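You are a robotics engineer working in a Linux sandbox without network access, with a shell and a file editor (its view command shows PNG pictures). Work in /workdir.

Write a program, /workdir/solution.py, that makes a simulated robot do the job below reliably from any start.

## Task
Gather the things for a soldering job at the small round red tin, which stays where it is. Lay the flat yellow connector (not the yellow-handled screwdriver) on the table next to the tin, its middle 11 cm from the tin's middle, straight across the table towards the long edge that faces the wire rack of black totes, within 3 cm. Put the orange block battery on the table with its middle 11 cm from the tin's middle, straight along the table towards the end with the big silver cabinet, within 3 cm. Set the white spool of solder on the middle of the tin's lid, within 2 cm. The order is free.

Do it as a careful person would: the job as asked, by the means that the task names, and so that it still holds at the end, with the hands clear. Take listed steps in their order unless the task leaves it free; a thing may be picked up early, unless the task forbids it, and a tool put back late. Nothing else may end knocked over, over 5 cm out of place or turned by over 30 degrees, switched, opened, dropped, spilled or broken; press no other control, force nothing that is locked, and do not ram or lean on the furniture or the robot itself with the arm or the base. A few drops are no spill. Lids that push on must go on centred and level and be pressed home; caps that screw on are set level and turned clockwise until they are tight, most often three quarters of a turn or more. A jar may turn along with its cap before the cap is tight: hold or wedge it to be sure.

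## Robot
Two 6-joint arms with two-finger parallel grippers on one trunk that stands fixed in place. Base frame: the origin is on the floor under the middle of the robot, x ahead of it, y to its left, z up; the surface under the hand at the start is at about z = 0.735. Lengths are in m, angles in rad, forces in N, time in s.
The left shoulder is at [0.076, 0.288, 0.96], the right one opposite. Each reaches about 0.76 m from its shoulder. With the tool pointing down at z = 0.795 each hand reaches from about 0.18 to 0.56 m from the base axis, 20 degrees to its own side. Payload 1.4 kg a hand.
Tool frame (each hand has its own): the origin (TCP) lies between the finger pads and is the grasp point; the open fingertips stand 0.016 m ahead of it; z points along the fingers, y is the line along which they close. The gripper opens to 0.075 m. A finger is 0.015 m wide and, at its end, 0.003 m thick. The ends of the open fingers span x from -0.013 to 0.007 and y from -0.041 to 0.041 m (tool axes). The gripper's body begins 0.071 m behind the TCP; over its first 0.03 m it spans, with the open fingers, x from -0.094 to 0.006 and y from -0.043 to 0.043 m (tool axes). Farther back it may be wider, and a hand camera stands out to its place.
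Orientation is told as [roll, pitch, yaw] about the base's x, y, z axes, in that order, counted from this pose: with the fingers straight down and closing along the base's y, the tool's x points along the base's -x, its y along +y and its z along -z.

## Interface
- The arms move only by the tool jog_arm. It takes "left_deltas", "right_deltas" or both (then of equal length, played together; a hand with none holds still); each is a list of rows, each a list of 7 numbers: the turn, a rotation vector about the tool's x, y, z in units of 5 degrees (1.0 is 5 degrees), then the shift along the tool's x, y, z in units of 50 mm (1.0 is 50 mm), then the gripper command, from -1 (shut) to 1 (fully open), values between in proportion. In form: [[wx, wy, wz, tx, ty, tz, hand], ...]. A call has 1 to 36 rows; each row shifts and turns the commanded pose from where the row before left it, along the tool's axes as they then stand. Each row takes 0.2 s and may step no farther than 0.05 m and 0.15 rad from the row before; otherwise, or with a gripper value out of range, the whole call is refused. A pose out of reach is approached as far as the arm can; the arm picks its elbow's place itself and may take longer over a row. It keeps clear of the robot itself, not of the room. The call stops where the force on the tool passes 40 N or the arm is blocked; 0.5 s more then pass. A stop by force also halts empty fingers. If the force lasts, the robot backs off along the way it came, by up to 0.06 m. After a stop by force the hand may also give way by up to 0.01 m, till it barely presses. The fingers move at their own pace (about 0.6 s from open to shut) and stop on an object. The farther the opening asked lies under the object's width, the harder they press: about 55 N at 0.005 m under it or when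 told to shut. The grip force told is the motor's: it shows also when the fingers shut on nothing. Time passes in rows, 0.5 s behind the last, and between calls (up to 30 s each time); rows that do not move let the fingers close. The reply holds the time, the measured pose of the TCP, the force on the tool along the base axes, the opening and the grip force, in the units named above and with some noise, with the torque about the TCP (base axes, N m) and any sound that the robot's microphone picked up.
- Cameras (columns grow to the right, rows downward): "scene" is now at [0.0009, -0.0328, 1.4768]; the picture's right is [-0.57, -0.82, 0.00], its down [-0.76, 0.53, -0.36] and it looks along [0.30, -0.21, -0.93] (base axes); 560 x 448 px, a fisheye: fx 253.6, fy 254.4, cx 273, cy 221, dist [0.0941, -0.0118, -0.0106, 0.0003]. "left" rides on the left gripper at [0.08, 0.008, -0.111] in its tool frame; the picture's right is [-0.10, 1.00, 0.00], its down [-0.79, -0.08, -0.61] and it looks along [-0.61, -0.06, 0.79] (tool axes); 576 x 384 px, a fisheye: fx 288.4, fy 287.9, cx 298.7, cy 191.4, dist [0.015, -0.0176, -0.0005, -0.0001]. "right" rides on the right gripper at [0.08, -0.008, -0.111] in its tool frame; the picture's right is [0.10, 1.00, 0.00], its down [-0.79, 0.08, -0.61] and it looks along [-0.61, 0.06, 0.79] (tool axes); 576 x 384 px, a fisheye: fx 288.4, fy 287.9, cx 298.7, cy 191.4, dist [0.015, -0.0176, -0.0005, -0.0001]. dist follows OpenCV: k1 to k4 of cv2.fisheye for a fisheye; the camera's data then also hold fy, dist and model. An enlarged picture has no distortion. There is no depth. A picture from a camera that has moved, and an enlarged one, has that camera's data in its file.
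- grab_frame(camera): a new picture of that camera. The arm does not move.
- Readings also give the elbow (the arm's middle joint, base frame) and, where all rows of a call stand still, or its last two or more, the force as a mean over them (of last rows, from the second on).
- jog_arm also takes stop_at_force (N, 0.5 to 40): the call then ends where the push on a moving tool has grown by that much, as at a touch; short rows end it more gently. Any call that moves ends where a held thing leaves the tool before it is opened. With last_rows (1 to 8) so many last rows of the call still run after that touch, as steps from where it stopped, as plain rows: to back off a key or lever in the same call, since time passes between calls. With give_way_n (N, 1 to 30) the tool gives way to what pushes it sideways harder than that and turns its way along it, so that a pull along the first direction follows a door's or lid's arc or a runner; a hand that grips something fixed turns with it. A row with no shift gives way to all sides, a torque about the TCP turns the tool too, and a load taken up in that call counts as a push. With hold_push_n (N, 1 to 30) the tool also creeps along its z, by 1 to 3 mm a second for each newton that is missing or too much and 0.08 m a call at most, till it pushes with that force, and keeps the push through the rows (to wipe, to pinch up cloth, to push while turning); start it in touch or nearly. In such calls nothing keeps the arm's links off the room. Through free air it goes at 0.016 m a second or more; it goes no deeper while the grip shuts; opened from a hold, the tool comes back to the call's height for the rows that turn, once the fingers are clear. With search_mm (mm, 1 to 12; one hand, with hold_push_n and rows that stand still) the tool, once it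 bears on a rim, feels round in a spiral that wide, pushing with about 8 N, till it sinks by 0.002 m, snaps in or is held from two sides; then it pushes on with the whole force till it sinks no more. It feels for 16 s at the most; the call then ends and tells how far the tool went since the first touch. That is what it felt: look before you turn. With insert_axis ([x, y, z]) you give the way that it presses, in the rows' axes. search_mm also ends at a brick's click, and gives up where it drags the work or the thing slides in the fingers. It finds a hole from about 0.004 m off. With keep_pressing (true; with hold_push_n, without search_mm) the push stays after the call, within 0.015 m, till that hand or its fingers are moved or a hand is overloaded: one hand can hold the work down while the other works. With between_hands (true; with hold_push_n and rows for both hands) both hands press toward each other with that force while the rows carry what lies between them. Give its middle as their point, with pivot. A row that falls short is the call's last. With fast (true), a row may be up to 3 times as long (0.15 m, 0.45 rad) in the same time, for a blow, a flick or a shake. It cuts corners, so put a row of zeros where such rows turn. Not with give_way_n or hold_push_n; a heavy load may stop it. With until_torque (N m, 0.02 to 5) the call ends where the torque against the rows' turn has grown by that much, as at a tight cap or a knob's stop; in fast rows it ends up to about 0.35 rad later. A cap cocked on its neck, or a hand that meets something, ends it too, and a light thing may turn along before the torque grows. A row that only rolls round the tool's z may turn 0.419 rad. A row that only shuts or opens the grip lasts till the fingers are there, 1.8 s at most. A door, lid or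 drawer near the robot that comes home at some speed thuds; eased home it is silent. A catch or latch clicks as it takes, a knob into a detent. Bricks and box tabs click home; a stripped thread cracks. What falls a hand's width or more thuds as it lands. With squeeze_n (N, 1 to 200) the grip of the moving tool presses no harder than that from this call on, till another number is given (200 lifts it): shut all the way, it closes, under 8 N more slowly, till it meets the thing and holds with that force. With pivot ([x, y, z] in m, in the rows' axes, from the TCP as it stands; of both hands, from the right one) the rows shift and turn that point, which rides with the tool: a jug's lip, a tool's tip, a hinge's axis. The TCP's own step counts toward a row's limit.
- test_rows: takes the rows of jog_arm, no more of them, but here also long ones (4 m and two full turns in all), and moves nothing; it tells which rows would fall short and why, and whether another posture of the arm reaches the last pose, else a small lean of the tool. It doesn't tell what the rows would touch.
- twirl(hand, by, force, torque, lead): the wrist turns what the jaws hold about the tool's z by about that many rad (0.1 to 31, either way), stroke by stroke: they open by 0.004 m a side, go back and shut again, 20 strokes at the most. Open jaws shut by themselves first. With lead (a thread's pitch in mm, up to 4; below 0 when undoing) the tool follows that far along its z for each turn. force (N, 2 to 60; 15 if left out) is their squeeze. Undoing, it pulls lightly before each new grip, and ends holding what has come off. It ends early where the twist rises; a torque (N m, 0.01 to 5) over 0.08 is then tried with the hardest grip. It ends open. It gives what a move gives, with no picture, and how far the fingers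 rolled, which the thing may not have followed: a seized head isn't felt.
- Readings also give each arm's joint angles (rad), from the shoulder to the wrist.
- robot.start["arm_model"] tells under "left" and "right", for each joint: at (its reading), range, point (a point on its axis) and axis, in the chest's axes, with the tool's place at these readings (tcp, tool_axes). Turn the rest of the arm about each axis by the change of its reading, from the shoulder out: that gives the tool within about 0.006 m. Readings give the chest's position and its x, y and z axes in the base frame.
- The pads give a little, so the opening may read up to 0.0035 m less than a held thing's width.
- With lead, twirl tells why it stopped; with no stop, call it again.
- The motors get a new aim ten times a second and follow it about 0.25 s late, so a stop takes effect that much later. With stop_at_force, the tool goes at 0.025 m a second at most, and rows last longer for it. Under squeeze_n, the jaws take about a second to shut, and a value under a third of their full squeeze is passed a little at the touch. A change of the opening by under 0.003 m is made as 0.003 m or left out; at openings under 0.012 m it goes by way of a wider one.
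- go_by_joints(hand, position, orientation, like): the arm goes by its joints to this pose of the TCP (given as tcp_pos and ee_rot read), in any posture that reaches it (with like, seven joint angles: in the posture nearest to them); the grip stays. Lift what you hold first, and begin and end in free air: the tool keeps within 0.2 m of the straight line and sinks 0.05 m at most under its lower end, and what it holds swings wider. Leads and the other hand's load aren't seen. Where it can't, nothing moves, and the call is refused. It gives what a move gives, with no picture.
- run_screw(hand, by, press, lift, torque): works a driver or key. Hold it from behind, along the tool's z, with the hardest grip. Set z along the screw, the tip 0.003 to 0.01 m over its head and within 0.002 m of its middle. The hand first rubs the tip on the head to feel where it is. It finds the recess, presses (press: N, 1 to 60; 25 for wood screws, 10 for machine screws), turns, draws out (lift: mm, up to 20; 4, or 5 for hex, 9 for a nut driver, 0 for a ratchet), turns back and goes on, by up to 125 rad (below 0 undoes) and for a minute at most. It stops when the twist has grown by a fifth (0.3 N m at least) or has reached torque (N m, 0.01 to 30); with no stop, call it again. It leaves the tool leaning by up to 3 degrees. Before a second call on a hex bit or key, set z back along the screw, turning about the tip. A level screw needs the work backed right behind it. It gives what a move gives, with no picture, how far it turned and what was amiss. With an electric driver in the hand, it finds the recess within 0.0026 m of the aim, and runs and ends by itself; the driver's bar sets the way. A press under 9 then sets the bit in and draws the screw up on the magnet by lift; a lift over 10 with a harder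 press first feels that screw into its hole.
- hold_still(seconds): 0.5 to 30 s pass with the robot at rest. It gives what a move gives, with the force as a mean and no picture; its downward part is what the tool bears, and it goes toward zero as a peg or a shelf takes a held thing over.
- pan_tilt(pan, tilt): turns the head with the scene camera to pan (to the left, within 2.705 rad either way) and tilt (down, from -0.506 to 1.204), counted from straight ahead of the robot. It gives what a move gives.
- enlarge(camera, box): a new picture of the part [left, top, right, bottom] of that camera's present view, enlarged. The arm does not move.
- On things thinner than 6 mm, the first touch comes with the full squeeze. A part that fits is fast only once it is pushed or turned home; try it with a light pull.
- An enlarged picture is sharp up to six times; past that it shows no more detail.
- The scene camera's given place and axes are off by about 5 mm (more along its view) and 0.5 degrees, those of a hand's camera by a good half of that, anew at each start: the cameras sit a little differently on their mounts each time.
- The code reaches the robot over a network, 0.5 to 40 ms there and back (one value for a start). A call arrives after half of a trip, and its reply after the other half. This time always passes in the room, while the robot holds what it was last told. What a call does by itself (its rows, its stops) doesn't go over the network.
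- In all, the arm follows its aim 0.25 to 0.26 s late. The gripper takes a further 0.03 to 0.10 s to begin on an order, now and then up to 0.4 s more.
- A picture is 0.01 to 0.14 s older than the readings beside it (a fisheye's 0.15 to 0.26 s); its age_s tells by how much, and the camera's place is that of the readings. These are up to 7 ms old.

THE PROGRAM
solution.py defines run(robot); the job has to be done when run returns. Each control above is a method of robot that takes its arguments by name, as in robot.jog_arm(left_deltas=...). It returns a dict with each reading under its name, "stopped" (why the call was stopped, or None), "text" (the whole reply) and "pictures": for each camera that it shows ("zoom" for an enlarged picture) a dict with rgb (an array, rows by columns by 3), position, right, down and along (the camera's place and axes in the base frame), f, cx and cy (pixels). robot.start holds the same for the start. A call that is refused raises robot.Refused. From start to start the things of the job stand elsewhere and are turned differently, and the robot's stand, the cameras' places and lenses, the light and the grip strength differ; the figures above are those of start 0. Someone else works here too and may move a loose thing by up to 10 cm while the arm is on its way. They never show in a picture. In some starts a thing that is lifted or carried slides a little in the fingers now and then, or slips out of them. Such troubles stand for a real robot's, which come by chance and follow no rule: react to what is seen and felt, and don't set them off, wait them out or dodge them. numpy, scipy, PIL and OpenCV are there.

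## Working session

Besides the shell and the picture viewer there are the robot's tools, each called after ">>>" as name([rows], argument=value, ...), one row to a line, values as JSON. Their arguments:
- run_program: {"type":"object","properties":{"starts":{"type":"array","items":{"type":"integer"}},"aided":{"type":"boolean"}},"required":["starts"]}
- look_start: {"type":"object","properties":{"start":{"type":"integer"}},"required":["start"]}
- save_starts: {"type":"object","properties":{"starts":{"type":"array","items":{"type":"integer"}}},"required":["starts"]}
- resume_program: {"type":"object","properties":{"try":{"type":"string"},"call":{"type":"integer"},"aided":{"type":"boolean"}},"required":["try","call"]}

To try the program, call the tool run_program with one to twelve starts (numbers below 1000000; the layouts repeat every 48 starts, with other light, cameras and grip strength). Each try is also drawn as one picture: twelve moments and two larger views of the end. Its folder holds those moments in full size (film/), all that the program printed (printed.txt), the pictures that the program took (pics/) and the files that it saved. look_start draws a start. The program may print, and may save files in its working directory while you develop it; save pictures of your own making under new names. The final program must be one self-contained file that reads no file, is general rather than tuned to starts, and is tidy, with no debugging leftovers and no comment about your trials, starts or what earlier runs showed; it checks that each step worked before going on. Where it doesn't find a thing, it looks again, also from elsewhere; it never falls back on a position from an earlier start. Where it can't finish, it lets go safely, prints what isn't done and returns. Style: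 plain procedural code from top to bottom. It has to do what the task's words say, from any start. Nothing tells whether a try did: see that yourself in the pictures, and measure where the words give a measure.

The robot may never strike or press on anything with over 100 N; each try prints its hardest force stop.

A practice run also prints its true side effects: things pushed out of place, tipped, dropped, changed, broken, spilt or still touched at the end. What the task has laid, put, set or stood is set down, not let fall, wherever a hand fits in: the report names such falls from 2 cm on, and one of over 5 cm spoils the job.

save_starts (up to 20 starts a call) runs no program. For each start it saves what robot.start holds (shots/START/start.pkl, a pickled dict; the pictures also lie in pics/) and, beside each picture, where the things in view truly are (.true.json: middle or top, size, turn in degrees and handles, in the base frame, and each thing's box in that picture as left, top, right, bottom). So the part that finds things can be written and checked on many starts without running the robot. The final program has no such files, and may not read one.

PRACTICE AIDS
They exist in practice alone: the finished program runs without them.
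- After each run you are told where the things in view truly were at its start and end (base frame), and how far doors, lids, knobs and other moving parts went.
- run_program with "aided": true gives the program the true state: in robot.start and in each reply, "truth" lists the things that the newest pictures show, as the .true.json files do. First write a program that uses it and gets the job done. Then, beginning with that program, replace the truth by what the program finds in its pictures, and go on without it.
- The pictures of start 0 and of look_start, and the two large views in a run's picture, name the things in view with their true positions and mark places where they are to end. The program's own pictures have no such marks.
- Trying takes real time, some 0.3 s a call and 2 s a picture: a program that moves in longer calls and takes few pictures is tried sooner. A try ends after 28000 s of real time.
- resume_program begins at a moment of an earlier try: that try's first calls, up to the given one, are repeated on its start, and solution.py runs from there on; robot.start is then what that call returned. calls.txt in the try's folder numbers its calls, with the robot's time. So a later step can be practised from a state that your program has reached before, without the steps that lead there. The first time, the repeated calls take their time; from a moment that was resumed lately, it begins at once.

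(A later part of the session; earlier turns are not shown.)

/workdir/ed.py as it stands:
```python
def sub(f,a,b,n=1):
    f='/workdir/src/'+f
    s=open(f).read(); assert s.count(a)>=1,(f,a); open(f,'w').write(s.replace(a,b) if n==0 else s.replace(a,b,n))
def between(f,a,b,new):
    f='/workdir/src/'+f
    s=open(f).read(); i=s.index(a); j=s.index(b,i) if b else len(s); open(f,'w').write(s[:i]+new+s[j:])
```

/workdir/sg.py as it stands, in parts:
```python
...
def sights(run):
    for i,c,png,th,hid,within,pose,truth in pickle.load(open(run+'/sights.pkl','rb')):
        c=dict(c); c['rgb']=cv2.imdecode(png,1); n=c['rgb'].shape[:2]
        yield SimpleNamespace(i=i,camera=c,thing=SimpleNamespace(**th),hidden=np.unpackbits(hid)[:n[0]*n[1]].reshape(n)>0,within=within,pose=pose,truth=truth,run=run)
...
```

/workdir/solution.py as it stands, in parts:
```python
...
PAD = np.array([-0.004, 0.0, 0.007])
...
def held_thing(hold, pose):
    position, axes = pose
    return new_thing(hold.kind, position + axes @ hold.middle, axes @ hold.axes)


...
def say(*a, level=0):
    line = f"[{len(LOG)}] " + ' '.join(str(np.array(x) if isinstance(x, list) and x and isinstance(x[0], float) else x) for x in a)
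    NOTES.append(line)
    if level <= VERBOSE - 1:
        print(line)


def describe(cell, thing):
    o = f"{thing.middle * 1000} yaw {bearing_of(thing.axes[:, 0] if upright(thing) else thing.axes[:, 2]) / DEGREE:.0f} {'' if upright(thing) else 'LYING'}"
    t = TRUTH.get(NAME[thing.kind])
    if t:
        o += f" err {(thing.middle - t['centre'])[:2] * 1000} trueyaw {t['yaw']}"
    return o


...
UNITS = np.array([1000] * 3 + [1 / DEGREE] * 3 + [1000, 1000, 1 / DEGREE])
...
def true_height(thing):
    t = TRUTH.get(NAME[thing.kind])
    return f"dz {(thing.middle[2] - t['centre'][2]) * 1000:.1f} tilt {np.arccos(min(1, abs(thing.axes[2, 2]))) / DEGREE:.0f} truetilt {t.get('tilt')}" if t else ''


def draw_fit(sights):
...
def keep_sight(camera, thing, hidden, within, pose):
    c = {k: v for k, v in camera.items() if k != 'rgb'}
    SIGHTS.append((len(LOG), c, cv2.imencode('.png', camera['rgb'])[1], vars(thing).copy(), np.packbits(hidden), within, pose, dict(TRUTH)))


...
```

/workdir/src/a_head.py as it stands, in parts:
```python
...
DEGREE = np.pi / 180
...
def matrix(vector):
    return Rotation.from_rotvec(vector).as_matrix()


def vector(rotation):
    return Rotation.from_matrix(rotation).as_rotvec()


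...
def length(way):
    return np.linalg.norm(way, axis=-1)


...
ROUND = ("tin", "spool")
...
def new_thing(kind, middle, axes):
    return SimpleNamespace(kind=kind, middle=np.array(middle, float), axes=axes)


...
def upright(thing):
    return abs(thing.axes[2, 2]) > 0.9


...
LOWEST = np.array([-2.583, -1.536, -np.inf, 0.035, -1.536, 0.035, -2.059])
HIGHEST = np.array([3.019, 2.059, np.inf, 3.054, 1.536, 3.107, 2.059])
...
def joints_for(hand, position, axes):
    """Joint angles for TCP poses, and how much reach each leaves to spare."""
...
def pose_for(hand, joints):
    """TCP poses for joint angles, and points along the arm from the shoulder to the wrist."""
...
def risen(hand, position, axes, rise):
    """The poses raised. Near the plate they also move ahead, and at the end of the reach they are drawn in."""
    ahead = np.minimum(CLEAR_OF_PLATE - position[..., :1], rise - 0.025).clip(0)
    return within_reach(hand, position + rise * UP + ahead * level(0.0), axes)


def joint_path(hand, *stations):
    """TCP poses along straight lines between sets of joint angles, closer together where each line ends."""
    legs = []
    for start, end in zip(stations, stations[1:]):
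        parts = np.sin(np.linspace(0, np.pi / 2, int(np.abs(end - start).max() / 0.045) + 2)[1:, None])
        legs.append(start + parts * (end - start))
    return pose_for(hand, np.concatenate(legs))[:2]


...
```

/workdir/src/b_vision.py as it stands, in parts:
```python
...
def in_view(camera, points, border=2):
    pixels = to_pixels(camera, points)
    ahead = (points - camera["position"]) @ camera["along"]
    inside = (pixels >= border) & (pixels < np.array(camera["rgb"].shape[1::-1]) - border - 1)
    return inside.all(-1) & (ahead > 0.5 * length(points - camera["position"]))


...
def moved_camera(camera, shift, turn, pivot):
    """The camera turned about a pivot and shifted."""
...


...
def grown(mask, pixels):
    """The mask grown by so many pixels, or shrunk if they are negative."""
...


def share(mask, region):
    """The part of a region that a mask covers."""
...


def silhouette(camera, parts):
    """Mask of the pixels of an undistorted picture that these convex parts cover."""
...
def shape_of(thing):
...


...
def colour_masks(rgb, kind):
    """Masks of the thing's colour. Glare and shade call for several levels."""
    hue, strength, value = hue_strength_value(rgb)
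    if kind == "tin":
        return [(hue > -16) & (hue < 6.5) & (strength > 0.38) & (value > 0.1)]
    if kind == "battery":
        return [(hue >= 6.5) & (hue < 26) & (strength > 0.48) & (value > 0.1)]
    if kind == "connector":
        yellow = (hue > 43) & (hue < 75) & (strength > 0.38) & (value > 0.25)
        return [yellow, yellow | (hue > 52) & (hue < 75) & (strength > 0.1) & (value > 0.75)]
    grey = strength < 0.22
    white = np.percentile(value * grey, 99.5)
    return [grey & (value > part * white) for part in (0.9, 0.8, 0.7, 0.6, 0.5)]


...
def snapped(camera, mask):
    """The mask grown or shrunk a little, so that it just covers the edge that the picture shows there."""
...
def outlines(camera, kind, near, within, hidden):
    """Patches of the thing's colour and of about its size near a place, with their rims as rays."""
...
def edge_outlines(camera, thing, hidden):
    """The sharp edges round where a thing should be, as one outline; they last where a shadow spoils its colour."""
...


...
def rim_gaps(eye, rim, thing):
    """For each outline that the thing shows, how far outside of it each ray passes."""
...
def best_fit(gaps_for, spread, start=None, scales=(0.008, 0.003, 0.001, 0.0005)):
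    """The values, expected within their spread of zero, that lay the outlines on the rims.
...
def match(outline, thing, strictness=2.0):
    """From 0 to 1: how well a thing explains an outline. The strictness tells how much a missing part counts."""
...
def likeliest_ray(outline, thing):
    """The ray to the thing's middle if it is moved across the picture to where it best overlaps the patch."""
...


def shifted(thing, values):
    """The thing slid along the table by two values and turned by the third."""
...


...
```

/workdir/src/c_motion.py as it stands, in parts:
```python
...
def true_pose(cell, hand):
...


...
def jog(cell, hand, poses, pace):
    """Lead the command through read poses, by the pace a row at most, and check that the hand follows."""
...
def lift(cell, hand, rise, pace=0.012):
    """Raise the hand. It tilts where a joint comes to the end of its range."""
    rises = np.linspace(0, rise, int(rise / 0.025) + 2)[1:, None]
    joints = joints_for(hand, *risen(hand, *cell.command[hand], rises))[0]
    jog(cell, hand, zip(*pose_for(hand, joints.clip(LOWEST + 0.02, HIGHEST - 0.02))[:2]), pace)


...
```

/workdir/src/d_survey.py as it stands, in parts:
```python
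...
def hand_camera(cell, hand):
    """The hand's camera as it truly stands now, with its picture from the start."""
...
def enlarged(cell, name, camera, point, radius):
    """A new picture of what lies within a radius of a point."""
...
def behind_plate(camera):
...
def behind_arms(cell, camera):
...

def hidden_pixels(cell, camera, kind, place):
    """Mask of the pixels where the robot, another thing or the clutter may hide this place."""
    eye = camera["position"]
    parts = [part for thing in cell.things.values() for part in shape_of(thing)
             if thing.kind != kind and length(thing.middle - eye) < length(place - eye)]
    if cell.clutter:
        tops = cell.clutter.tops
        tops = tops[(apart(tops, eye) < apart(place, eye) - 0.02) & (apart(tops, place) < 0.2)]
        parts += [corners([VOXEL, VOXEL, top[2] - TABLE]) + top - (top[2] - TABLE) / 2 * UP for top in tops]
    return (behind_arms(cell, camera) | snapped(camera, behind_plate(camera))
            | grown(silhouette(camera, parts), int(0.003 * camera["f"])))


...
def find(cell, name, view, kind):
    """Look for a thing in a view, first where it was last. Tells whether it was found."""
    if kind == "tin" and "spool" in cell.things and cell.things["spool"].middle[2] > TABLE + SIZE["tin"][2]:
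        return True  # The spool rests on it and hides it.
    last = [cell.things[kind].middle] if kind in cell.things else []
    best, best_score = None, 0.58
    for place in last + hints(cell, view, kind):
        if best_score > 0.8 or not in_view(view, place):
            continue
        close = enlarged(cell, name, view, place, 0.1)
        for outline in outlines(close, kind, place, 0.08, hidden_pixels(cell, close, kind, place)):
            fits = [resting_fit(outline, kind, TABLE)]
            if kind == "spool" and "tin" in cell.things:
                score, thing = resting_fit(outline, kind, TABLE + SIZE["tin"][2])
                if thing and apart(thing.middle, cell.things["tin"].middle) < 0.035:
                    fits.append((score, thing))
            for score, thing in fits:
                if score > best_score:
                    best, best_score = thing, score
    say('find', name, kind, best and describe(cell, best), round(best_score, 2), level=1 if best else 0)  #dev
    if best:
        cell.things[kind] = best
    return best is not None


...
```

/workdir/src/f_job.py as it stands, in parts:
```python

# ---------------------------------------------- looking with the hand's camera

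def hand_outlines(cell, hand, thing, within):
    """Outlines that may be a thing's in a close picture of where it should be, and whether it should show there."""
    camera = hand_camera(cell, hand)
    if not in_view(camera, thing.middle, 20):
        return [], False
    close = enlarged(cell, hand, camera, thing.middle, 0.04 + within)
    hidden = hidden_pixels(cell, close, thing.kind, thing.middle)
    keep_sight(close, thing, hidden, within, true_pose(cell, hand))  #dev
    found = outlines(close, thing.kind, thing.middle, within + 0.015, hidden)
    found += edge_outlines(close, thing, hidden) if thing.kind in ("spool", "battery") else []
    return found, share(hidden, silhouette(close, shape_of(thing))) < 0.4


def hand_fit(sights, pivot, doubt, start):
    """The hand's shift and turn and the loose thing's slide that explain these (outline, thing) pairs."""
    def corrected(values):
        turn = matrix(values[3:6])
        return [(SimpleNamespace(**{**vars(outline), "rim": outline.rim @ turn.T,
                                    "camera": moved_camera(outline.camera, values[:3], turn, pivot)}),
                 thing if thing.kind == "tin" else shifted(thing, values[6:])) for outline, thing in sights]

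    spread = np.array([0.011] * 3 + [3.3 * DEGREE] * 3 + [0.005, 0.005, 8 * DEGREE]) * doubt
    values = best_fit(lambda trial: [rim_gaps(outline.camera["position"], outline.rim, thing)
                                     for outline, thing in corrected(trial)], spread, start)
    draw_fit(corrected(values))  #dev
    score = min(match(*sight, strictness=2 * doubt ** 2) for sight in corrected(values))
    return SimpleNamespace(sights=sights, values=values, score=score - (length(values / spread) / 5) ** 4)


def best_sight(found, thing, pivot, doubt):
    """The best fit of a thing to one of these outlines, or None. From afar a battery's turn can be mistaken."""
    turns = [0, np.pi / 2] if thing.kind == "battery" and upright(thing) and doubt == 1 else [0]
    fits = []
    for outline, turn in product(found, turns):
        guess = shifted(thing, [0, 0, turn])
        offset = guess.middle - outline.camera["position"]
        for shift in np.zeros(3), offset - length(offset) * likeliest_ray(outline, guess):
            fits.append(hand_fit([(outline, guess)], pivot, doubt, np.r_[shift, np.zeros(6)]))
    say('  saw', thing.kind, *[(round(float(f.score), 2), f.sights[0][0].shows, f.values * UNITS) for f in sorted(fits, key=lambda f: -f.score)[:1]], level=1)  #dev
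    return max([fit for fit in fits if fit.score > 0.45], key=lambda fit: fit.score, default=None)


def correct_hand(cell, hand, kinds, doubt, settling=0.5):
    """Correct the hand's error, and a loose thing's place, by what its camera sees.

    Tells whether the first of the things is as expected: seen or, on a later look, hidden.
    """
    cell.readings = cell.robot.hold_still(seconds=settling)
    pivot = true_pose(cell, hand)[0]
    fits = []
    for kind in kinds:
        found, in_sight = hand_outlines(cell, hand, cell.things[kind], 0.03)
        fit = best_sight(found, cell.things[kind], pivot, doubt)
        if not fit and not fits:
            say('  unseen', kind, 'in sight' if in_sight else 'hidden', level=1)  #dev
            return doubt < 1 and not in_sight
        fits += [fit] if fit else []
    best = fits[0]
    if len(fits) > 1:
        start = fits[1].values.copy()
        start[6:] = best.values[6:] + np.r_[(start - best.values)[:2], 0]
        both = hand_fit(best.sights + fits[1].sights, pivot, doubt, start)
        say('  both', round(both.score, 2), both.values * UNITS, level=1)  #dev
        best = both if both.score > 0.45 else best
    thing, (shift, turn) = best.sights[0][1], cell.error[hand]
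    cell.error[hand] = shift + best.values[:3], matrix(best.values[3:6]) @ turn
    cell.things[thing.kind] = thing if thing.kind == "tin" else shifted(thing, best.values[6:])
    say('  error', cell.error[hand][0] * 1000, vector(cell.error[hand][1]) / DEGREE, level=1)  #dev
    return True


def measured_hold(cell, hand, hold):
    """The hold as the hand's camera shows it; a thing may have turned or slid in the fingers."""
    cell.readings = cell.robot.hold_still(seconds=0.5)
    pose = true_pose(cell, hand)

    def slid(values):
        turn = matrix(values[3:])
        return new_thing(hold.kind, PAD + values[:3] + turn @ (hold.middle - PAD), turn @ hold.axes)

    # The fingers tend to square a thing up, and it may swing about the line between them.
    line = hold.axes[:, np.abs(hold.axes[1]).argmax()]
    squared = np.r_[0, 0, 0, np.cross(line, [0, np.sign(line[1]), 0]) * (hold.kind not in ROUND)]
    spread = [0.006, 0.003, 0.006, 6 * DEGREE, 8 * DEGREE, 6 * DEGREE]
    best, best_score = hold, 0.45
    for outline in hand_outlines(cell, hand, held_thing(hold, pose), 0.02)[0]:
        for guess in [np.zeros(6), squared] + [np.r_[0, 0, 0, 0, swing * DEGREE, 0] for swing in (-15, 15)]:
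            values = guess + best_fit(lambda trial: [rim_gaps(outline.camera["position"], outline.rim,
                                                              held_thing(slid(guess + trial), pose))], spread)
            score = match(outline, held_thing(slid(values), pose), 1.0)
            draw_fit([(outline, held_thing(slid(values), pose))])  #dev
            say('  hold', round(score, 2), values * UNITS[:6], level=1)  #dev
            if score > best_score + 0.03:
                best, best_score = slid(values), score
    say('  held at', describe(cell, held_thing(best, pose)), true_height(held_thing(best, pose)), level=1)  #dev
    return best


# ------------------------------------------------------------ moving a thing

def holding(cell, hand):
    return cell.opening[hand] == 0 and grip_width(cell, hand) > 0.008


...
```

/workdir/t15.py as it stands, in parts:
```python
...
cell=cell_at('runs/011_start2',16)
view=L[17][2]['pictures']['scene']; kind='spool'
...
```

View /workdir/pics/a.jpg

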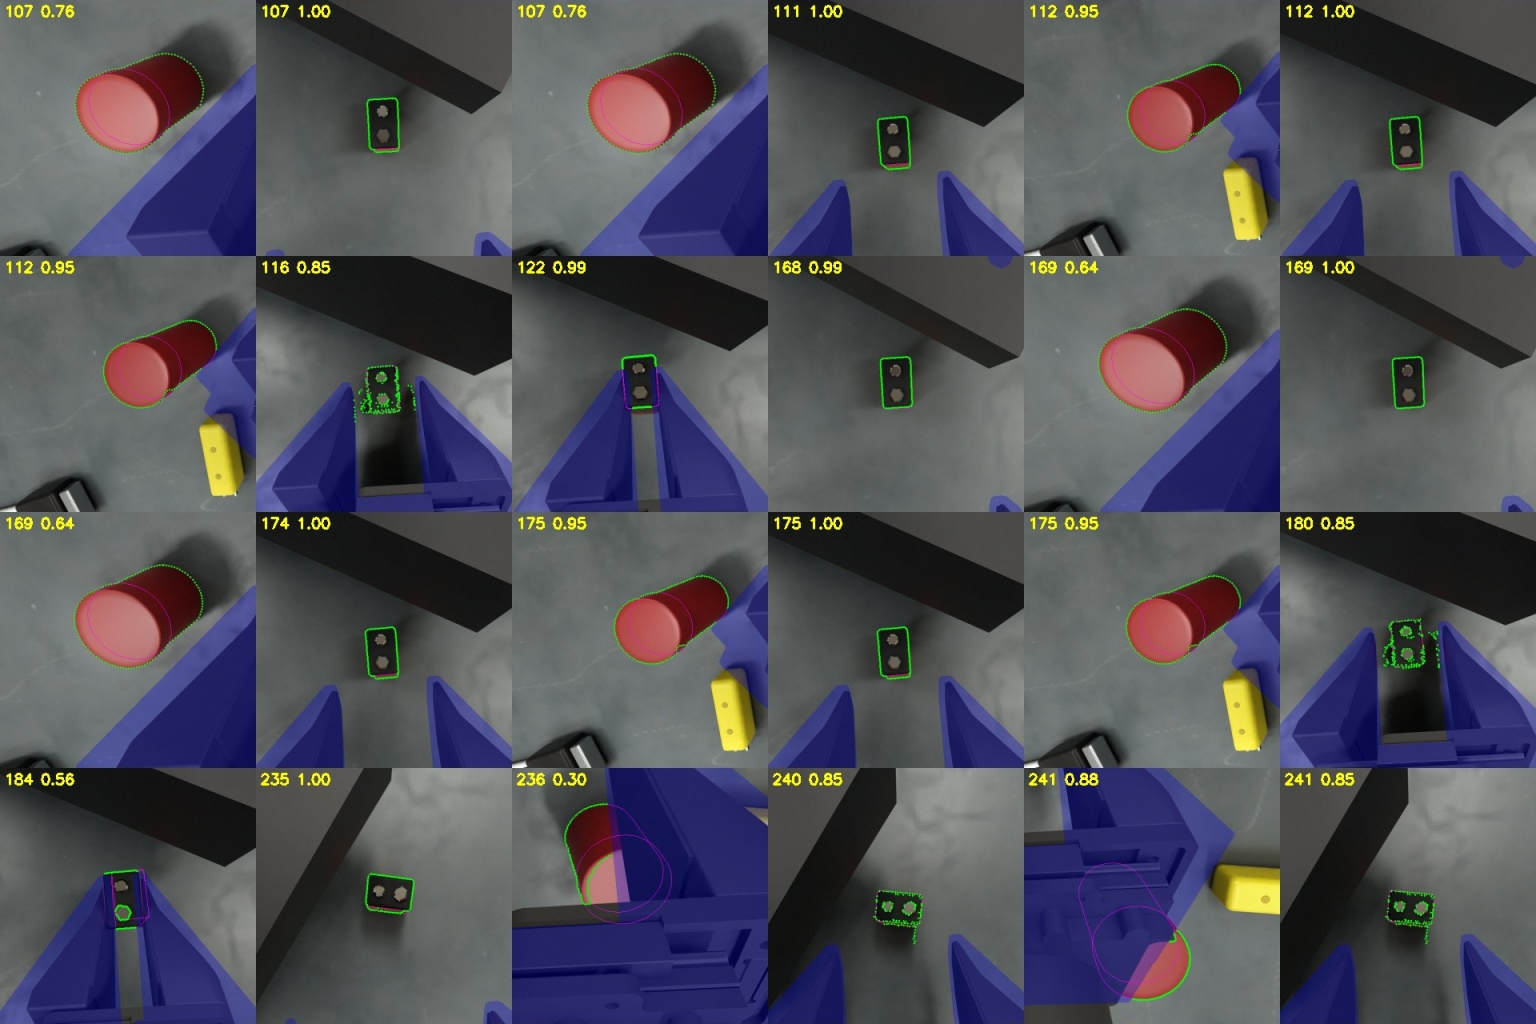

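```bash
cd /workdir && python - <<'EOF'
from ed import *
sub('b_vision.py','''        return [(hue > -16) & (hue < 6.5) & (strength > 0.38) & (value > 0.1)]
''','''        red = (hue > -16) & (hue < 6.5) & (strength > 0.38) & (value > 0.1)
        return [red, red | (hue > -16) & (hue < 9) & (strength > 0.15) & (value > 0.7)]
''')
sub('a_head.py','''def joint_path(hand, *stations):
    """TCP poses along straight lines between sets of joint angles, closer together where each line ends."""
    legs = []
''','''def in_range(joints):
    return np.clip(joints, LOWEST + 0.03, HIGHEST - 0.03)


def joint_path(hand, *stations):
    """TCP poses along straight lines between sets of joint angles, closer together where each line ends."""
    stations, legs = in_range(stations), []
''')
sub('c_motion.py','''    joints = joints_for(hand, *risen(hand, *cell.command[hand], rises))[0]
    jog(cell, hand, zip(*pose_for(hand, joints.clip(LOWEST + 0.02, HIGHEST - 0.02))[:2]), pace)
''','''    joints = joints_for(hand, *risen(hand, *cell.command[hand], rises))[0]
    jog(cell, hand, zip(*pose_for(hand, in_range(joints))[:2]), pace)
''')
sub('d_survey.py','''def hidden_pixels(cell, camera, kind, place):
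    """Mask of the pixels where the robot, another thing or the clutter may hide this place."""''','''def behind_others(cell, camera, kind, place):
    """Mask of the pixels where the plate, another thing or the clutter may hide this place."""''')
sub('d_survey.py','''    return (behind_arms(cell, camera) | snapped(camera, behind_plate(camera))
            | grown(silhouette(camera, parts), int(0.003 * camera["f"])))
''','''    return snapped(camera, behind_plate(camera)) | grown(silhouette(camera, parts), int(0.003 * camera["f"]))
''')
sub('d_survey.py','''        for outline in outlines(close, kind, place, 0.08, hidden_pixels(cell, close, kind, place)):
''','''        hidden = behind_arms(cell, close) | behind_others(cell, close, kind, place)
        for outline in outlines(close, kind, place, 0.08, hidden):
''')
between('f_job.py','def hand_outlines','def hand_fit','''def hand_close_up(cell, hand, thing, radius):
    """A close picture of where a thing should be, or None if that is out of the camera's view."""
    camera = hand_camera(cell, hand)
    return enlarged(cell, hand, camera, thing.middle, radius) if in_view(camera, thing.middle, 20) else None


def close_outlines(close, thing, within, hidden):
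    found = outlines(close, thing.kind, thing.middle, within, hidden)
    return found + (edge_outlines(close, thing, hidden) if thing.kind in ("spool", "battery") else [])


''')
between('f_job.py','def best_sight','def measured_hold','''def best_sight(found, thing, pivot, doubt):
    """The best fit of a thing to one of these outlines, or None. From afar a battery's turn can be mistaken."""
    turns = [0, np.pi / 2] if thing.kind == "battery" and upright(thing) and doubt == 1 else [0]
    fits = []
    for outline, turn in product(found, turns):
        guess = shifted(thing, [0, 0, turn])
        offset = guess.middle - outline.camera["position"]
        for shift in np.zeros(3), offset - length(offset) * likeliest_ray(outline, guess):
            fits.append(hand_fit([(outline, guess)], pivot, doubt, np.r_[shift, np.zeros(6)]))
    say('  saw', thing.kind, *[(round(float(f.score), 2), f.sights[0][0].shows, f.values * UNITS) for f in sorted(fits, key=lambda f: -f.score)[:1]], level=1)  #dev
    return max(fits, key=lambda fit: fit.score, default=None)


def sight_of(cell, hand, thing, doubt):
    """Look at a thing with the hand's camera. Gives a fit or None, and whether the thing should have shown."""
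    close = hand_close_up(cell, hand, thing, 0.07)
    if close is None:
        return None, False
    pivot, camera, best = true_pose(cell, hand)[0], close, None
    for _ in range(2):
        hidden = behind_arms(cell, close) | behind_others(cell, camera, thing.kind, thing.middle)
        keep_sight(close, thing, hidden, 0.03, true_pose(cell, hand))  #dev
        fit = best_sight(close_outlines(close, thing, 0.045, hidden), thing, pivot, doubt)
        if fit and fit.score > (best.score if best else GOOD_FIT):
            best = fit
        if not fit or not 0.1 < fit.score < 0.85:
            break
        # What stands in front of the thing shifts along with it.
        camera = moved_camera(close, fit.values[:3], matrix(fit.values[3:6]), pivot)
    return best, share(hidden, silhouette(camera, shape_of(thing))) < 0.4


def correct_hand(cell, hand, kinds, doubt, settling=0.5):
    """Correct the hand's error, and a loose thing's place, by what its camera sees.

    Tells whether the first of the things is as expected: seen or, on a later look, hidden.
    """
    cell.readings = cell.robot.hold_still(seconds=settling)
    best, in_sight = sight_of(cell, hand, cell.things[kinds[0]], doubt)
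    if not best:
        say('  unseen', kinds[0], 'in sight' if in_sight else 'hidden', level=1)  #dev
        return doubt < 1 and not in_sight
    other = sight_of(cell, hand, cell.things[kinds[1]], doubt)[0] if kinds[1:] else None
    if other:
        start = np.r_[other.values[:6], best.values[6:] + np.r_[(other.values - best.values)[:2], 0]]
        both = hand_fit(best.sights + other.sights, true_pose(cell, hand)[0], doubt, start)
        say('  both', round(both.score, 2), both.values * UNITS, level=1)  #dev
        if both.score < 0.2 and min(best.score, other.score) > 0.8:
            return False
        best = both if both.score > GOOD_FIT else best
    thing, (shift, turn) = best.sights[0][1], cell.error[hand]
    cell.error[hand] = shift + best.values[:3], matrix(best.values[3:6]) @ turn
    cell.things[thing.kind] = thing if thing.kind == "tin" else shifted(thing, best.values[6:])
    say('  error', cell.error[hand][0] * 1000, vector(cell.error[hand][1]) / DEGREE, level=1)  #dev
    return True


''')
sub('f_job.py','''hand's camera

def hand_close_up''','''hand's camera

GOOD_FIT = 0.45


def hand_close_up''')
between('f_job.py','def measured_hold','# ------------------------------------------------------------ moving a thing','''def measured_hold(cell, hand, hold):
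    """The hold as the hand's camera shows it; a thing may have turned or slid in the fingers."""
    cell.readings = cell.robot.hold_still(seconds=0.5)
    pose = true_pose(cell, hand)
    close = hand_close_up(cell, hand, held_thing(hold, pose), 0.06)
    if close is None:
        return hold

    def slid(values):
        turn = matrix(values[3:])
        return new_thing(hold.kind, PAD + values[:3] + turn @ (hold.middle - PAD), turn @ hold.axes)

    # The fingers tend to square a thing up, and it may swing about the line between them.
    line = hold.axes[:, np.abs(hold.axes[1]).argmax()]
    squared = np.r_[0, 0, 0, np.cross(line, [0, np.sign(line[1]), 0]) * (hold.kind not in ROUND)]
    guesses = [np.zeros(6), squared] + [np.r_[0, 0, 0, 0, swing * DEGREE, 0] for swing in (-15, 15)]
    spread = np.array([0.006, 0.003, 0.006, 6 * DEGREE, 8 * DEGREE, 6 * DEGREE])
    best, best_score = hold, GOOD_FIT - 0.05
    keep_sight(close, held_thing(hold, pose), behind_arms(cell, close), 0.02, pose)  #dev
    for outline, guess in product(close_outlines(close, held_thing(hold, pose), 0.035, behind_arms(cell, close)), guesses):
        values = guess + best_fit(lambda trial: [rim_gaps(close["position"], outline.rim,
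                                                          held_thing(slid(guess + trial), pose))], spread)
        score = match(outline, held_thing(slid(values), pose), 1.0) - 0.08 * min(length(values / spread), 3)
        draw_fit([(outline, held_thing(slid(values), pose))])  #dev
        say('  hold', round(score, 2), values * UNITS[:6], level=1)  #dev
        if score > best_score:
            best, best_score = slid(values), score
    say('  held at', describe(cell, held_thing(best, pose)), true_height(held_thing(best, pose)), round(best_score, 2), level=1)  #dev
    return best


''')
EOF
grep -n "hidden_pixels\|hand_outlines" src/*.py *.py | grep -v solution.py; python build.py dev
```

```text
hv.py:17:        hid=hidden_pixels(cell,p,kind,c); im=p['rgb'].copy(); im[hid]=im[hid]*.8+np.array([0,0,50]); txt=''
t10.py:14:    hid=hidden_pixels(cell,close,'tin',cell.things['tin'].middle)
t17.py:18:        cell.readings=L[i][2]['state']; p=L[i][2]['pictures']['zoom']; hid=hidden_pixels(cell,p,kind,place)
t5.py:18:        for ol in outlines(close,'spool',place,.08,hidden_pixels(cell,close,'spool',place)):
1663 lines
```

>>> run_program(starts=[54,58,60,62,69,76,77,83], aided=true)

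```text
start 54: the program ran to its end; ended at 892 s after 598 calls; force stops 0; side effects: none; picture: runs/020_start54/film.png
truly, at the start (base frame, m): thermocouple connector middle [0.713, -0.055, 0.746], turned -104.0 degrees; work table top [0.59, -0.2, 0.735], turned -90.0 degrees; block battery middle [0.372, 0.074, 0.759], turned 117.0 degrees; solder spool middle [0.214, -0.178, 0.75], turned 102.0 degrees; flux tin lid middle [0.41, -0.1, 0.788], turned -90.0 degrees; flux tin middle [0.41, -0.1, 0.763], turned -90.0 degrees; rubber grommet middle [0.379, 0.275, 0.738], turned -90.0 degrees; splice connector middle [0.325, 0.32, 0.74], turned -70.0 degrees; motor connector middle [0.525, -0.314, 0.745], turned -90.0 degrees; data plug middle [0.526, 0.235, 0.739], turned -90.0 degrees; usb cable middle [0.461, 0.325, 0.737]; power adapter middle [0.606, 0.052, 0.749], turned 60.0 degrees; stepper motor middle [0.63, -0.055, 0.764], turned -80.0 degrees; usb plug middle [0.658, 0.11, 0.738], turned -80.0 degrees; laptop lid middle [0.408, 0.467, 0.871], turned to 107.0 degrees (shut 0.0, open 135.0); blower rotor middle [0.225, 0.442, 1.144], turned to 0.0 degrees (shut 0.0, open 360.0)
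truly, at the end (base frame, m): thermocouple connector middle [0.713, -0.055, 0.746], turned -104.0 degrees; work table top [0.59, -0.2, 0.735], turned -90.0 degrees; block battery middle [0.416, -0.209, 0.759], turned 120.0 degrees; solder spool middle [0.214, -0.178, 0.75], turned 102.0 degrees; flux tin lid middle [0.403, -0.1, 0.788], turned -95.0 degrees; blower rotor middle [0.225, 0.442, 1.144], turned to 0.0 degrees (shut 0.0, open 360.0)
truly, parts that move: laptop lid turns from 0 (shut) to 135 (open) degrees: 107 at the start, 107 to 107 on the way, 107 at the end; blower rotor turns from 0 (shut) to 360 (open) degrees: 0 at the start, 0 to 0 on the way, 0 at the end; carton lid turns from 0 (shut) to 150 (open) degrees: -0 at the start, -0 to -0 on the way, -0 at the end
Setback: the connector is not where it was.
Setback: the connector is not where it was.
Setback: the connector is not where it was.
Setback: the connector is not where it was.
Setback: the connector is not where it was.
Setback: the right hand did not get to its place.
Setback: the connector is not where it was.
Setback: the right hand did not get to its place.
Setback: the right hand did not get to its place.
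Setback: the right hand did not get to its place.
Setback: the right hand did not get to its place.
Setback: the right hand did not follow.
Setback: the right hand did not get to its place.
Not done: connector, spool.

start 58: the program ran to its end; ended at 524 s after 341 calls; force stops 0; side effects: none; picture: runs/020_start58/film.png
truly, at the start (base frame, m): thermocouple connector middle [0.714, -0.014, 0.746], turned -104.0 degrees; work table top [0.59, -0.15, 0.735], turned -90.0 degrees; block battery middle [0.372, 0.121, 0.759], turned -66.0 degrees; solder spool middle [0.252, -0.073, 0.75], turned 20.0 degrees; flux tin lid middle [0.41, -0.05, 0.788], turned -90.0 degrees; flux tin middle [0.41, -0.05, 0.763], turned -90.0 degrees; rubber grommet middle [0.379, 0.325, 0.738], turned -90.0 degrees; motor connector middle [0.525, -0.264, 0.745], turned -90.0 degrees; splice connector middle [0.325, 0.37, 0.74], turned -70.0 degrees; data plug middle [0.526, 0.285, 0.739], turned -90.0 degrees; power adapter middle [0.606, 0.102, 0.749], turned 60.0 degrees; usb cable middle [0.461, 0.375, 0.737]; blower rotor middle [0.225, 0.492, 1.144], turned to 0.0 degrees (shut 0.0, open 360.0); stepper motor middle [0.63, -0.005, 0.764], turned -80.0 degrees
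truly, at the end (base frame, m): thermocouple connector middle [0.524, -0.041, 0.746], turned -22.0 degrees; work table top [0.59, -0.15, 0.735], turned -90.0 degrees; block battery middle [0.412, -0.16, 0.759], turned -70.0 degrees; solder spool middle [0.412, -0.049, 0.81], turned 15.0 degrees; flux tin lid middle [0.41, -0.05, 0.788], turned -90.0 degrees
truly, parts that move: blower rotor turns from 0 (shut) to 360 (open) degrees: 0 at the start, 0 to 0 on the way, 0 at the end; laptop lid turns from 0 (shut) to 135 (open) degrees: 107 at the start, 107 to 107 on the way, 107 at the end; carton lid turns from 0 (shut) to 150 (open) degrees: -0 at the start, -0 to -0 on the way, -0 at the end
Setback: the spool is not where it was.
Setback: stopped in row 4 (left hand): the held thing left the tool; the commanded pose is now the measured one.
Setback: stopped in row 5 (left hand): the held thing left the tool; the commanded pose is now the measured one.
The connector, the battery and the spool are in place.

start 60: the program ran to its end; ended at 329 s after 221 calls; force stops 0; side effects: none; picture: runs/020_start60/film.png
truly, at the start (base frame, m): thermocouple connector middle [0.715, 0.004, 0.746], turned -104.0 degrees; work table top [0.59, -0.15, 0.735], turned -90.0 degrees; block battery middle [0.527, 0.039, 0.759], turned 162.0 degrees; solder spool middle [0.279, -0.077, 0.75], turned 9.0 degrees; flux tin lid middle [0.41, -0.05, 0.788], turned -90.0 degrees; flux tin middle [0.41, -0.05, 0.763], turned -90.0 degrees; rubber grommet middle [0.379, 0.325, 0.738], turned -90.0 degrees; motor connector middle [0.525, -0.264, 0.745], turned -90.0 degrees; data plug middle [0.526, 0.285, 0.739], turned -90.0 degrees; splice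 connector middle [0.325, 0.37, 0.74], turned -70.0 degrees; power adapter middle [0.606, 0.102, 0.749], turned 60.0 degrees; usb cable middle [0.461, 0.375, 0.737]; usb plug middle [0.658, 0.16, 0.738], turned -80.0 degrees; stepper motor middle [0.63, -0.005, 0.764], turned -80.0 degrees; laptop lid middle [0.408, 0.517, 0.871], turned to 107.0 degrees (shut 0.0, open 135.0); screwdriver middle [0.639, -0.353, 0.747], turned -160.0 degrees
truly, at the end (base frame, m): thermocouple connector middle [0.518, -0.048, 0.746], turned -153.0 degrees; work table top [0.59, -0.15, 0.735], turned -90.0 degrees; block battery middle [0.415, -0.161, 0.759], turned 150.0 degrees; solder spool middle [0.415, -0.053, 0.81], turned -29.0 degrees; flux tin lid middle [0.41, -0.05, 0.788], turned -90.0 degrees
truly, parts that move: laptop lid turns from 0 (shut) to 135 (open) degrees: 107 at the start, 107 to 107 on the way, 107 at the end; blower rotor turns from 0 (shut) to 360 (open) degrees: 0 at the start, 0 to 0 on the way, 0 at the end; carton lid turns from 0 (shut) to 150 (open) degrees: -0 at the start, -0 to -0 on the way, -0 at the end
The connector, the battery and the spool are in place.

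start 62: the program ran to its end; ended at 510 s after 335 calls; force stops 0; side effects: none; picture: runs/020_start62/film.png
truly, at the start (base frame, m): thermocouple connector middle [0.707, 0.011, 0.746], turned -104.0 degrees; work table top [0.59, -0.15, 0.735], turned -90.0 degrees; block battery middle [0.363, 0.144, 0.759], turned 168.0 degrees; solder spool middle [0.297, -0.246, 0.75], turned -11.0 degrees; flux tin lid middle [0.41, -0.05, 0.788], turned -90.0 degrees; flux tin middle [0.41, -0.05, 0.763], turned -90.0 degrees; motor connector middle [0.525, -0.264, 0.745], turned -90.0 degrees; rubber grommet middle [0.379, 0.325, 0.738], turned -90.0 degrees; power adapter middle [0.606, 0.102, 0.749], turned 60.0 degrees; data plug middle [0.526, 0.285, 0.739], turned -90.0 degrees; splice connector middle [0.325, 0.37, 0.74], turned -70.0 degrees; stepper motor middle [0.63, -0.005, 0.764], turned -80.0 degrees; usb cable middle [0.461, 0.375, 0.737]; usb plug middle [0.658, 0.16, 0.738], turned -80.0 degrees; screwdriver middle [0.639, -0.353, 0.747], turned -160.0 degrees
truly, at the end (base frame, m): thermocouple connector middle [0.522, -0.059, 0.746], turned -153.0 degrees; work table top [0.59, -0.15, 0.735], turned -90.0 degrees; block battery middle [0.415, -0.161, 0.759], turned 140.0 degrees; solder spool middle [0.411, -0.049, 0.81], turned -7.0 degrees; flux tin lid middle [0.41, -0.05, 0.788], turned -90.0 degrees
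truly, parts that move: blower rotor turns from 0 (shut) to 360 (open) degrees: 0 at the start, 0 to 0 on the way, 0 at the end; laptop lid turns from 0 (shut) to 135 (open) degrees: 107 at the start, 107 to 107 on the way, 107 at the end; carton lid turns from 0 (shut) to 150 (open) degrees: -0 at the start, -0 to -0 on the way, -0 at the end
Setback: the left hand did not follow.
Setback: the left hand did not follow.
Setback: the spool is not where it was.
The connector, the battery and the spool are in place.

start 69: the program ran to its end; ended at 612 s after 437 calls; force stops 0; side effects: none; picture: runs/020_start69/film.png
truly, at the start (base frame, m): thermocouple connector middle [0.763, 0.088, 0.746], turned -104.0 degrees; work table top [0.59, -0.15, 0.735], turned -90.0 degrees; block battery middle [0.468, 0.024, 0.759], turned -160.0 degrees; solder spool middle [0.355, -0.245, 0.75], turned -107.0 degrees; flux tin lid middle [0.41, -0.05, 0.788], turned -90.0 degrees; flux tin middle [0.41, -0.05, 0.763], turned -90.0 degrees; rubber grommet middle [0.379, 0.325, 0.738], turned -90.0 degrees; splice connector middle [0.325, 0.37, 0.74], turned -70.0 degrees; data plug middle [0.526, 0.285, 0.739], turned -90.0 degrees; power adapter middle [0.606, 0.102, 0.749], turned 60.0 degrees; usb cable middle [0.461, 0.375, 0.737]; stepper motor middle [0.63, -0.005, 0.764], turned -80.0 degrees; motor connector middle [0.525, -0.264, 0.745], turned -90.0 degrees; usb plug middle [0.658, 0.16, 0.738], turned -80.0 degrees; laptop lid middle [0.408, 0.517, 0.871], turned to 107.0 degrees (shut 0.0, open 135.0)
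truly, at the end (base frame, m): thermocouple connector middle [0.522, -0.054, 0.746], turned -160.0 degrees; work table top [0.59, -0.15, 0.735], turned -90.0 degrees; block battery middle [0.41, -0.16, 0.759], turned -161.0 degrees; solder spool middle [0.409, -0.047, 0.81], turned -109.0 degrees; flux tin lid middle [0.41, -0.05, 0.788], turned -90.0 degrees
truly, parts that move: laptop lid turns from 0 (shut) to 135 (open) degrees: 107 at the start, 107 to 107 on the way, 107 at the end; blower rotor turns from 0 (shut) to 360 (open) degrees: 0 at the start, 0 to 0 on the way, 0 at the end; carton lid turns from 0 (shut) to 150 (open) degrees: -0 at the start, -0 to -0 on the way, -0 at the end
Setback: the left hand did not follow.
Setback: stopped in row 18 (left hand): the held thing left the tool; the commanded pose is now the measured one.
Setback: the left hand did not follow.
Setback: the left hand did not follow.
The connector, the battery and the spool are in place.

start 76: the program ran to its end; ended at 927 s after 636 calls; force stops 1, the hardest at 40 N; side effects: none; picture: runs/020_start76/film.png
truly, at the start (base frame, m): thermocouple connector middle [0.712, -0.041, 0.746], turned -104.0 degrees; work table top [0.59, -0.2, 0.735], turned -90.0 degrees; block battery middle [0.494, 0.051, 0.759], turned 32.0 degrees; solder spool middle [0.274, -0.194, 0.75], turned 74.0 degrees; flux tin lid middle [0.41, -0.1, 0.788], turned -90.0 degrees; flux tin middle [0.41, -0.1, 0.763], turned -90.0 degrees; rubber grommet middle [0.379, 0.275, 0.738], turned -90.0 degrees; splice connector middle [0.325, 0.32, 0.74], turned -70.0 degrees; motor connector middle [0.525, -0.314, 0.745], turned -90.0 degrees; data plug middle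 [0.526, 0.235, 0.739], turned -90.0 degrees; usb cable middle [0.461, 0.325, 0.737]; power adapter middle [0.606, 0.052, 0.749], turned 60.0 degrees; laptop lid middle [0.408, 0.467, 0.871], turned to 107.0 degrees (shut 0.0, open 135.0); stepper motor middle [0.63, -0.055, 0.764], turned -80.0 degrees; usb plug middle [0.658, 0.11, 0.738], turned -80.0 degrees; blower rotor middle [0.225, 0.442, 1.144], turned to 0.0 degrees (shut 0.0, open 360.0)
truly, at the end (base frame, m): thermocouple connector middle [0.534, -0.094, 0.746], turned -28.0 degrees; work table top [0.59, -0.2, 0.735], turned -90.0 degrees; block battery middle [0.413, -0.21, 0.759], turned 32.0 degrees; solder spool middle [0.353, -0.202, 0.75], turned 74.0 degrees; flux tin lid middle [0.41, -0.1, 0.788], turned -90.0 degrees; blower rotor middle [0.225, 0.442, 1.144], turned to 0.0 degrees (shut 0.0, open 360.0)
truly, parts that move: laptop lid turns from 0 (shut) to 135 (open) degrees: 107 at the start, 107 to 107 on the way, 107 at the end; blower rotor turns from 0 (shut) to 360 (open) degrees: 0 at the start, 0 to 0 on the way, 0 at the end; carton lid turns from 0 (shut) to 150 (open) degrees: -0 at the start, -0 to -0 on the way, -0 at the end
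Setback: the right hand did not follow.
Setback: the right hand did not follow.
Setback: the right hand did not follow.
Setback: the right hand did not follow.
Setback: the right hand did not follow.
Setback: the right hand did not follow.
Setback: the right hand did not follow.
Setback: the right hand did not follow.
Setback: the right hand did not follow.
Setback: stopped in row 2 (right hand): the force on the tool passed its limit at 40 N (the readings are from after the stop); the commanded pose is now the measured one.
Setback: the right hand did not follow.
Setback: the spool is not where it was.
Not done: spool.

start 77: the program ran to its end; ended at 331 s after 233 calls; force stops 0; side effects: none; picture: runs/020_start77/film.png
truly, at the start (base frame, m): thermocouple connector middle [0.729, 0.008, 0.746], turned -104.0 degrees; work table top [0.59, -0.15, 0.735], turned -90.0 degrees; block battery middle [0.453, 0.067, 0.759], turned -43.0 degrees; solder spool middle [0.258, -0.057, 0.75], turned -129.0 degrees; flux tin lid middle [0.41, -0.05, 0.788], turned -90.0 degrees; rubber grommet middle [0.379, 0.325, 0.738], turned -90.0 degrees; flux tin middle [0.41, -0.05, 0.763], turned -90.0 degrees; data plug middle [0.526, 0.285, 0.739], turned -90.0 degrees; splice connector middle [0.325, 0.37, 0.74], turned -70.0 degrees; power adapter middle [0.606, 0.102, 0.749], turned 60.0 degrees; usb cable middle [0.461, 0.375, 0.737]; usb plug middle [0.658, 0.16, 0.738], turned -80.0 degrees; stepper motor middle [0.63, -0.005, 0.764], turned -80.0 degrees; motor connector middle [0.525, -0.264, 0.745], turned -90.0 degrees; laptop lid middle [0.408, 0.517, 0.871], turned to 107.0 degrees (shut 0.0, open 135.0); blower rotor middle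 [0.225, 0.492, 1.144], turned to 0.0 degrees (shut 0.0, open 360.0)
truly, at the end (base frame, m): thermocouple connector middle [0.525, -0.052, 0.746], turned -149.0 degrees; work table top [0.59, -0.15, 0.735], turned -90.0 degrees; block battery middle [0.408, -0.162, 0.759], turned -41.0 degrees; solder spool middle [0.413, -0.048, 0.81], turned -128.0 degrees; flux tin lid middle [0.41, -0.05, 0.788], turned -90.0 degrees
truly, parts that move: laptop lid turns from 0 (shut) to 135 (open) degrees: 107 at the start, 107 to 107 on the way, 107 at the end; blower rotor turns from 0 (shut) to 360 (open) degrees: 0 at the start, 0 to 0 on the way, 0 at the end; carton lid turns from 0 (shut) to 150 (open) degrees: -0 at the start, -0 to -0 on the way, -0 at the end
The connector, the battery and the spool are in place.

start 83: the program ran to its end; ended at 399 s after 280 calls; force stops 0; side effects: none; picture: runs/020_start83/film.png
truly, at the start (base frame, m): thermocouple connector middle [0.764, 0.099, 0.746], turned -104.0 degrees; work table top [0.59, -0.15, 0.735], turned -90.0 degrees; block battery middle [0.37, 0.081, 0.759], turned -73.0 degrees; solder spool middle [0.262, -0.227, 0.75], turned 34.0 degrees; flux tin lid middle [0.41, -0.05, 0.788], turned -90.0 degrees; flux tin middle [0.41, -0.05, 0.763], turned -90.0 degrees; rubber grommet middle [0.379, 0.325, 0.738], turned -90.0 degrees; power adapter middle [0.606, 0.102, 0.749], turned 60.0 degrees; data plug middle [0.526, 0.285, 0.739], turned -90.0 degrees; splice connector middle [0.325, 0.37, 0.74], turned -70.0 degrees; stepper motor middle [0.63, -0.005, 0.764], turned -80.0 degrees; motor connector middle [0.525, -0.264, 0.745], turned -90.0 degrees; usb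 cable middle [0.461, 0.375, 0.737]; usb plug middle [0.658, 0.16, 0.738], turned -80.0 degrees
truly, at the end (base frame, m): thermocouple connector middle [0.531, -0.057, 0.746], turned -138.0 degrees; work table top [0.59, -0.15, 0.735], turned -90.0 degrees; block battery middle [0.413, -0.159, 0.759], turned -69.0 degrees; solder spool middle [0.405, -0.041, 0.81], turned 17.0 degrees; flux tin lid middle [0.41, -0.05, 0.788], turned -90.0 degrees
truly, parts that move: blower rotor turns from 0 (shut) to 360 (open) degrees: 0 at the start, 0 to 0 on the way, 0 at the end; laptop lid turns from 0 (shut) to 135 (open) degrees: 107 at the start, 107 to 107 on the way, 107 at the end; carton lid turns from 0 (shut) to 150 (open) degrees: -0 at the start, -0 to -0 on the way, -0 at the end
Setback: the spool is not where it was.
The connector, the battery and the spool are in place.
```

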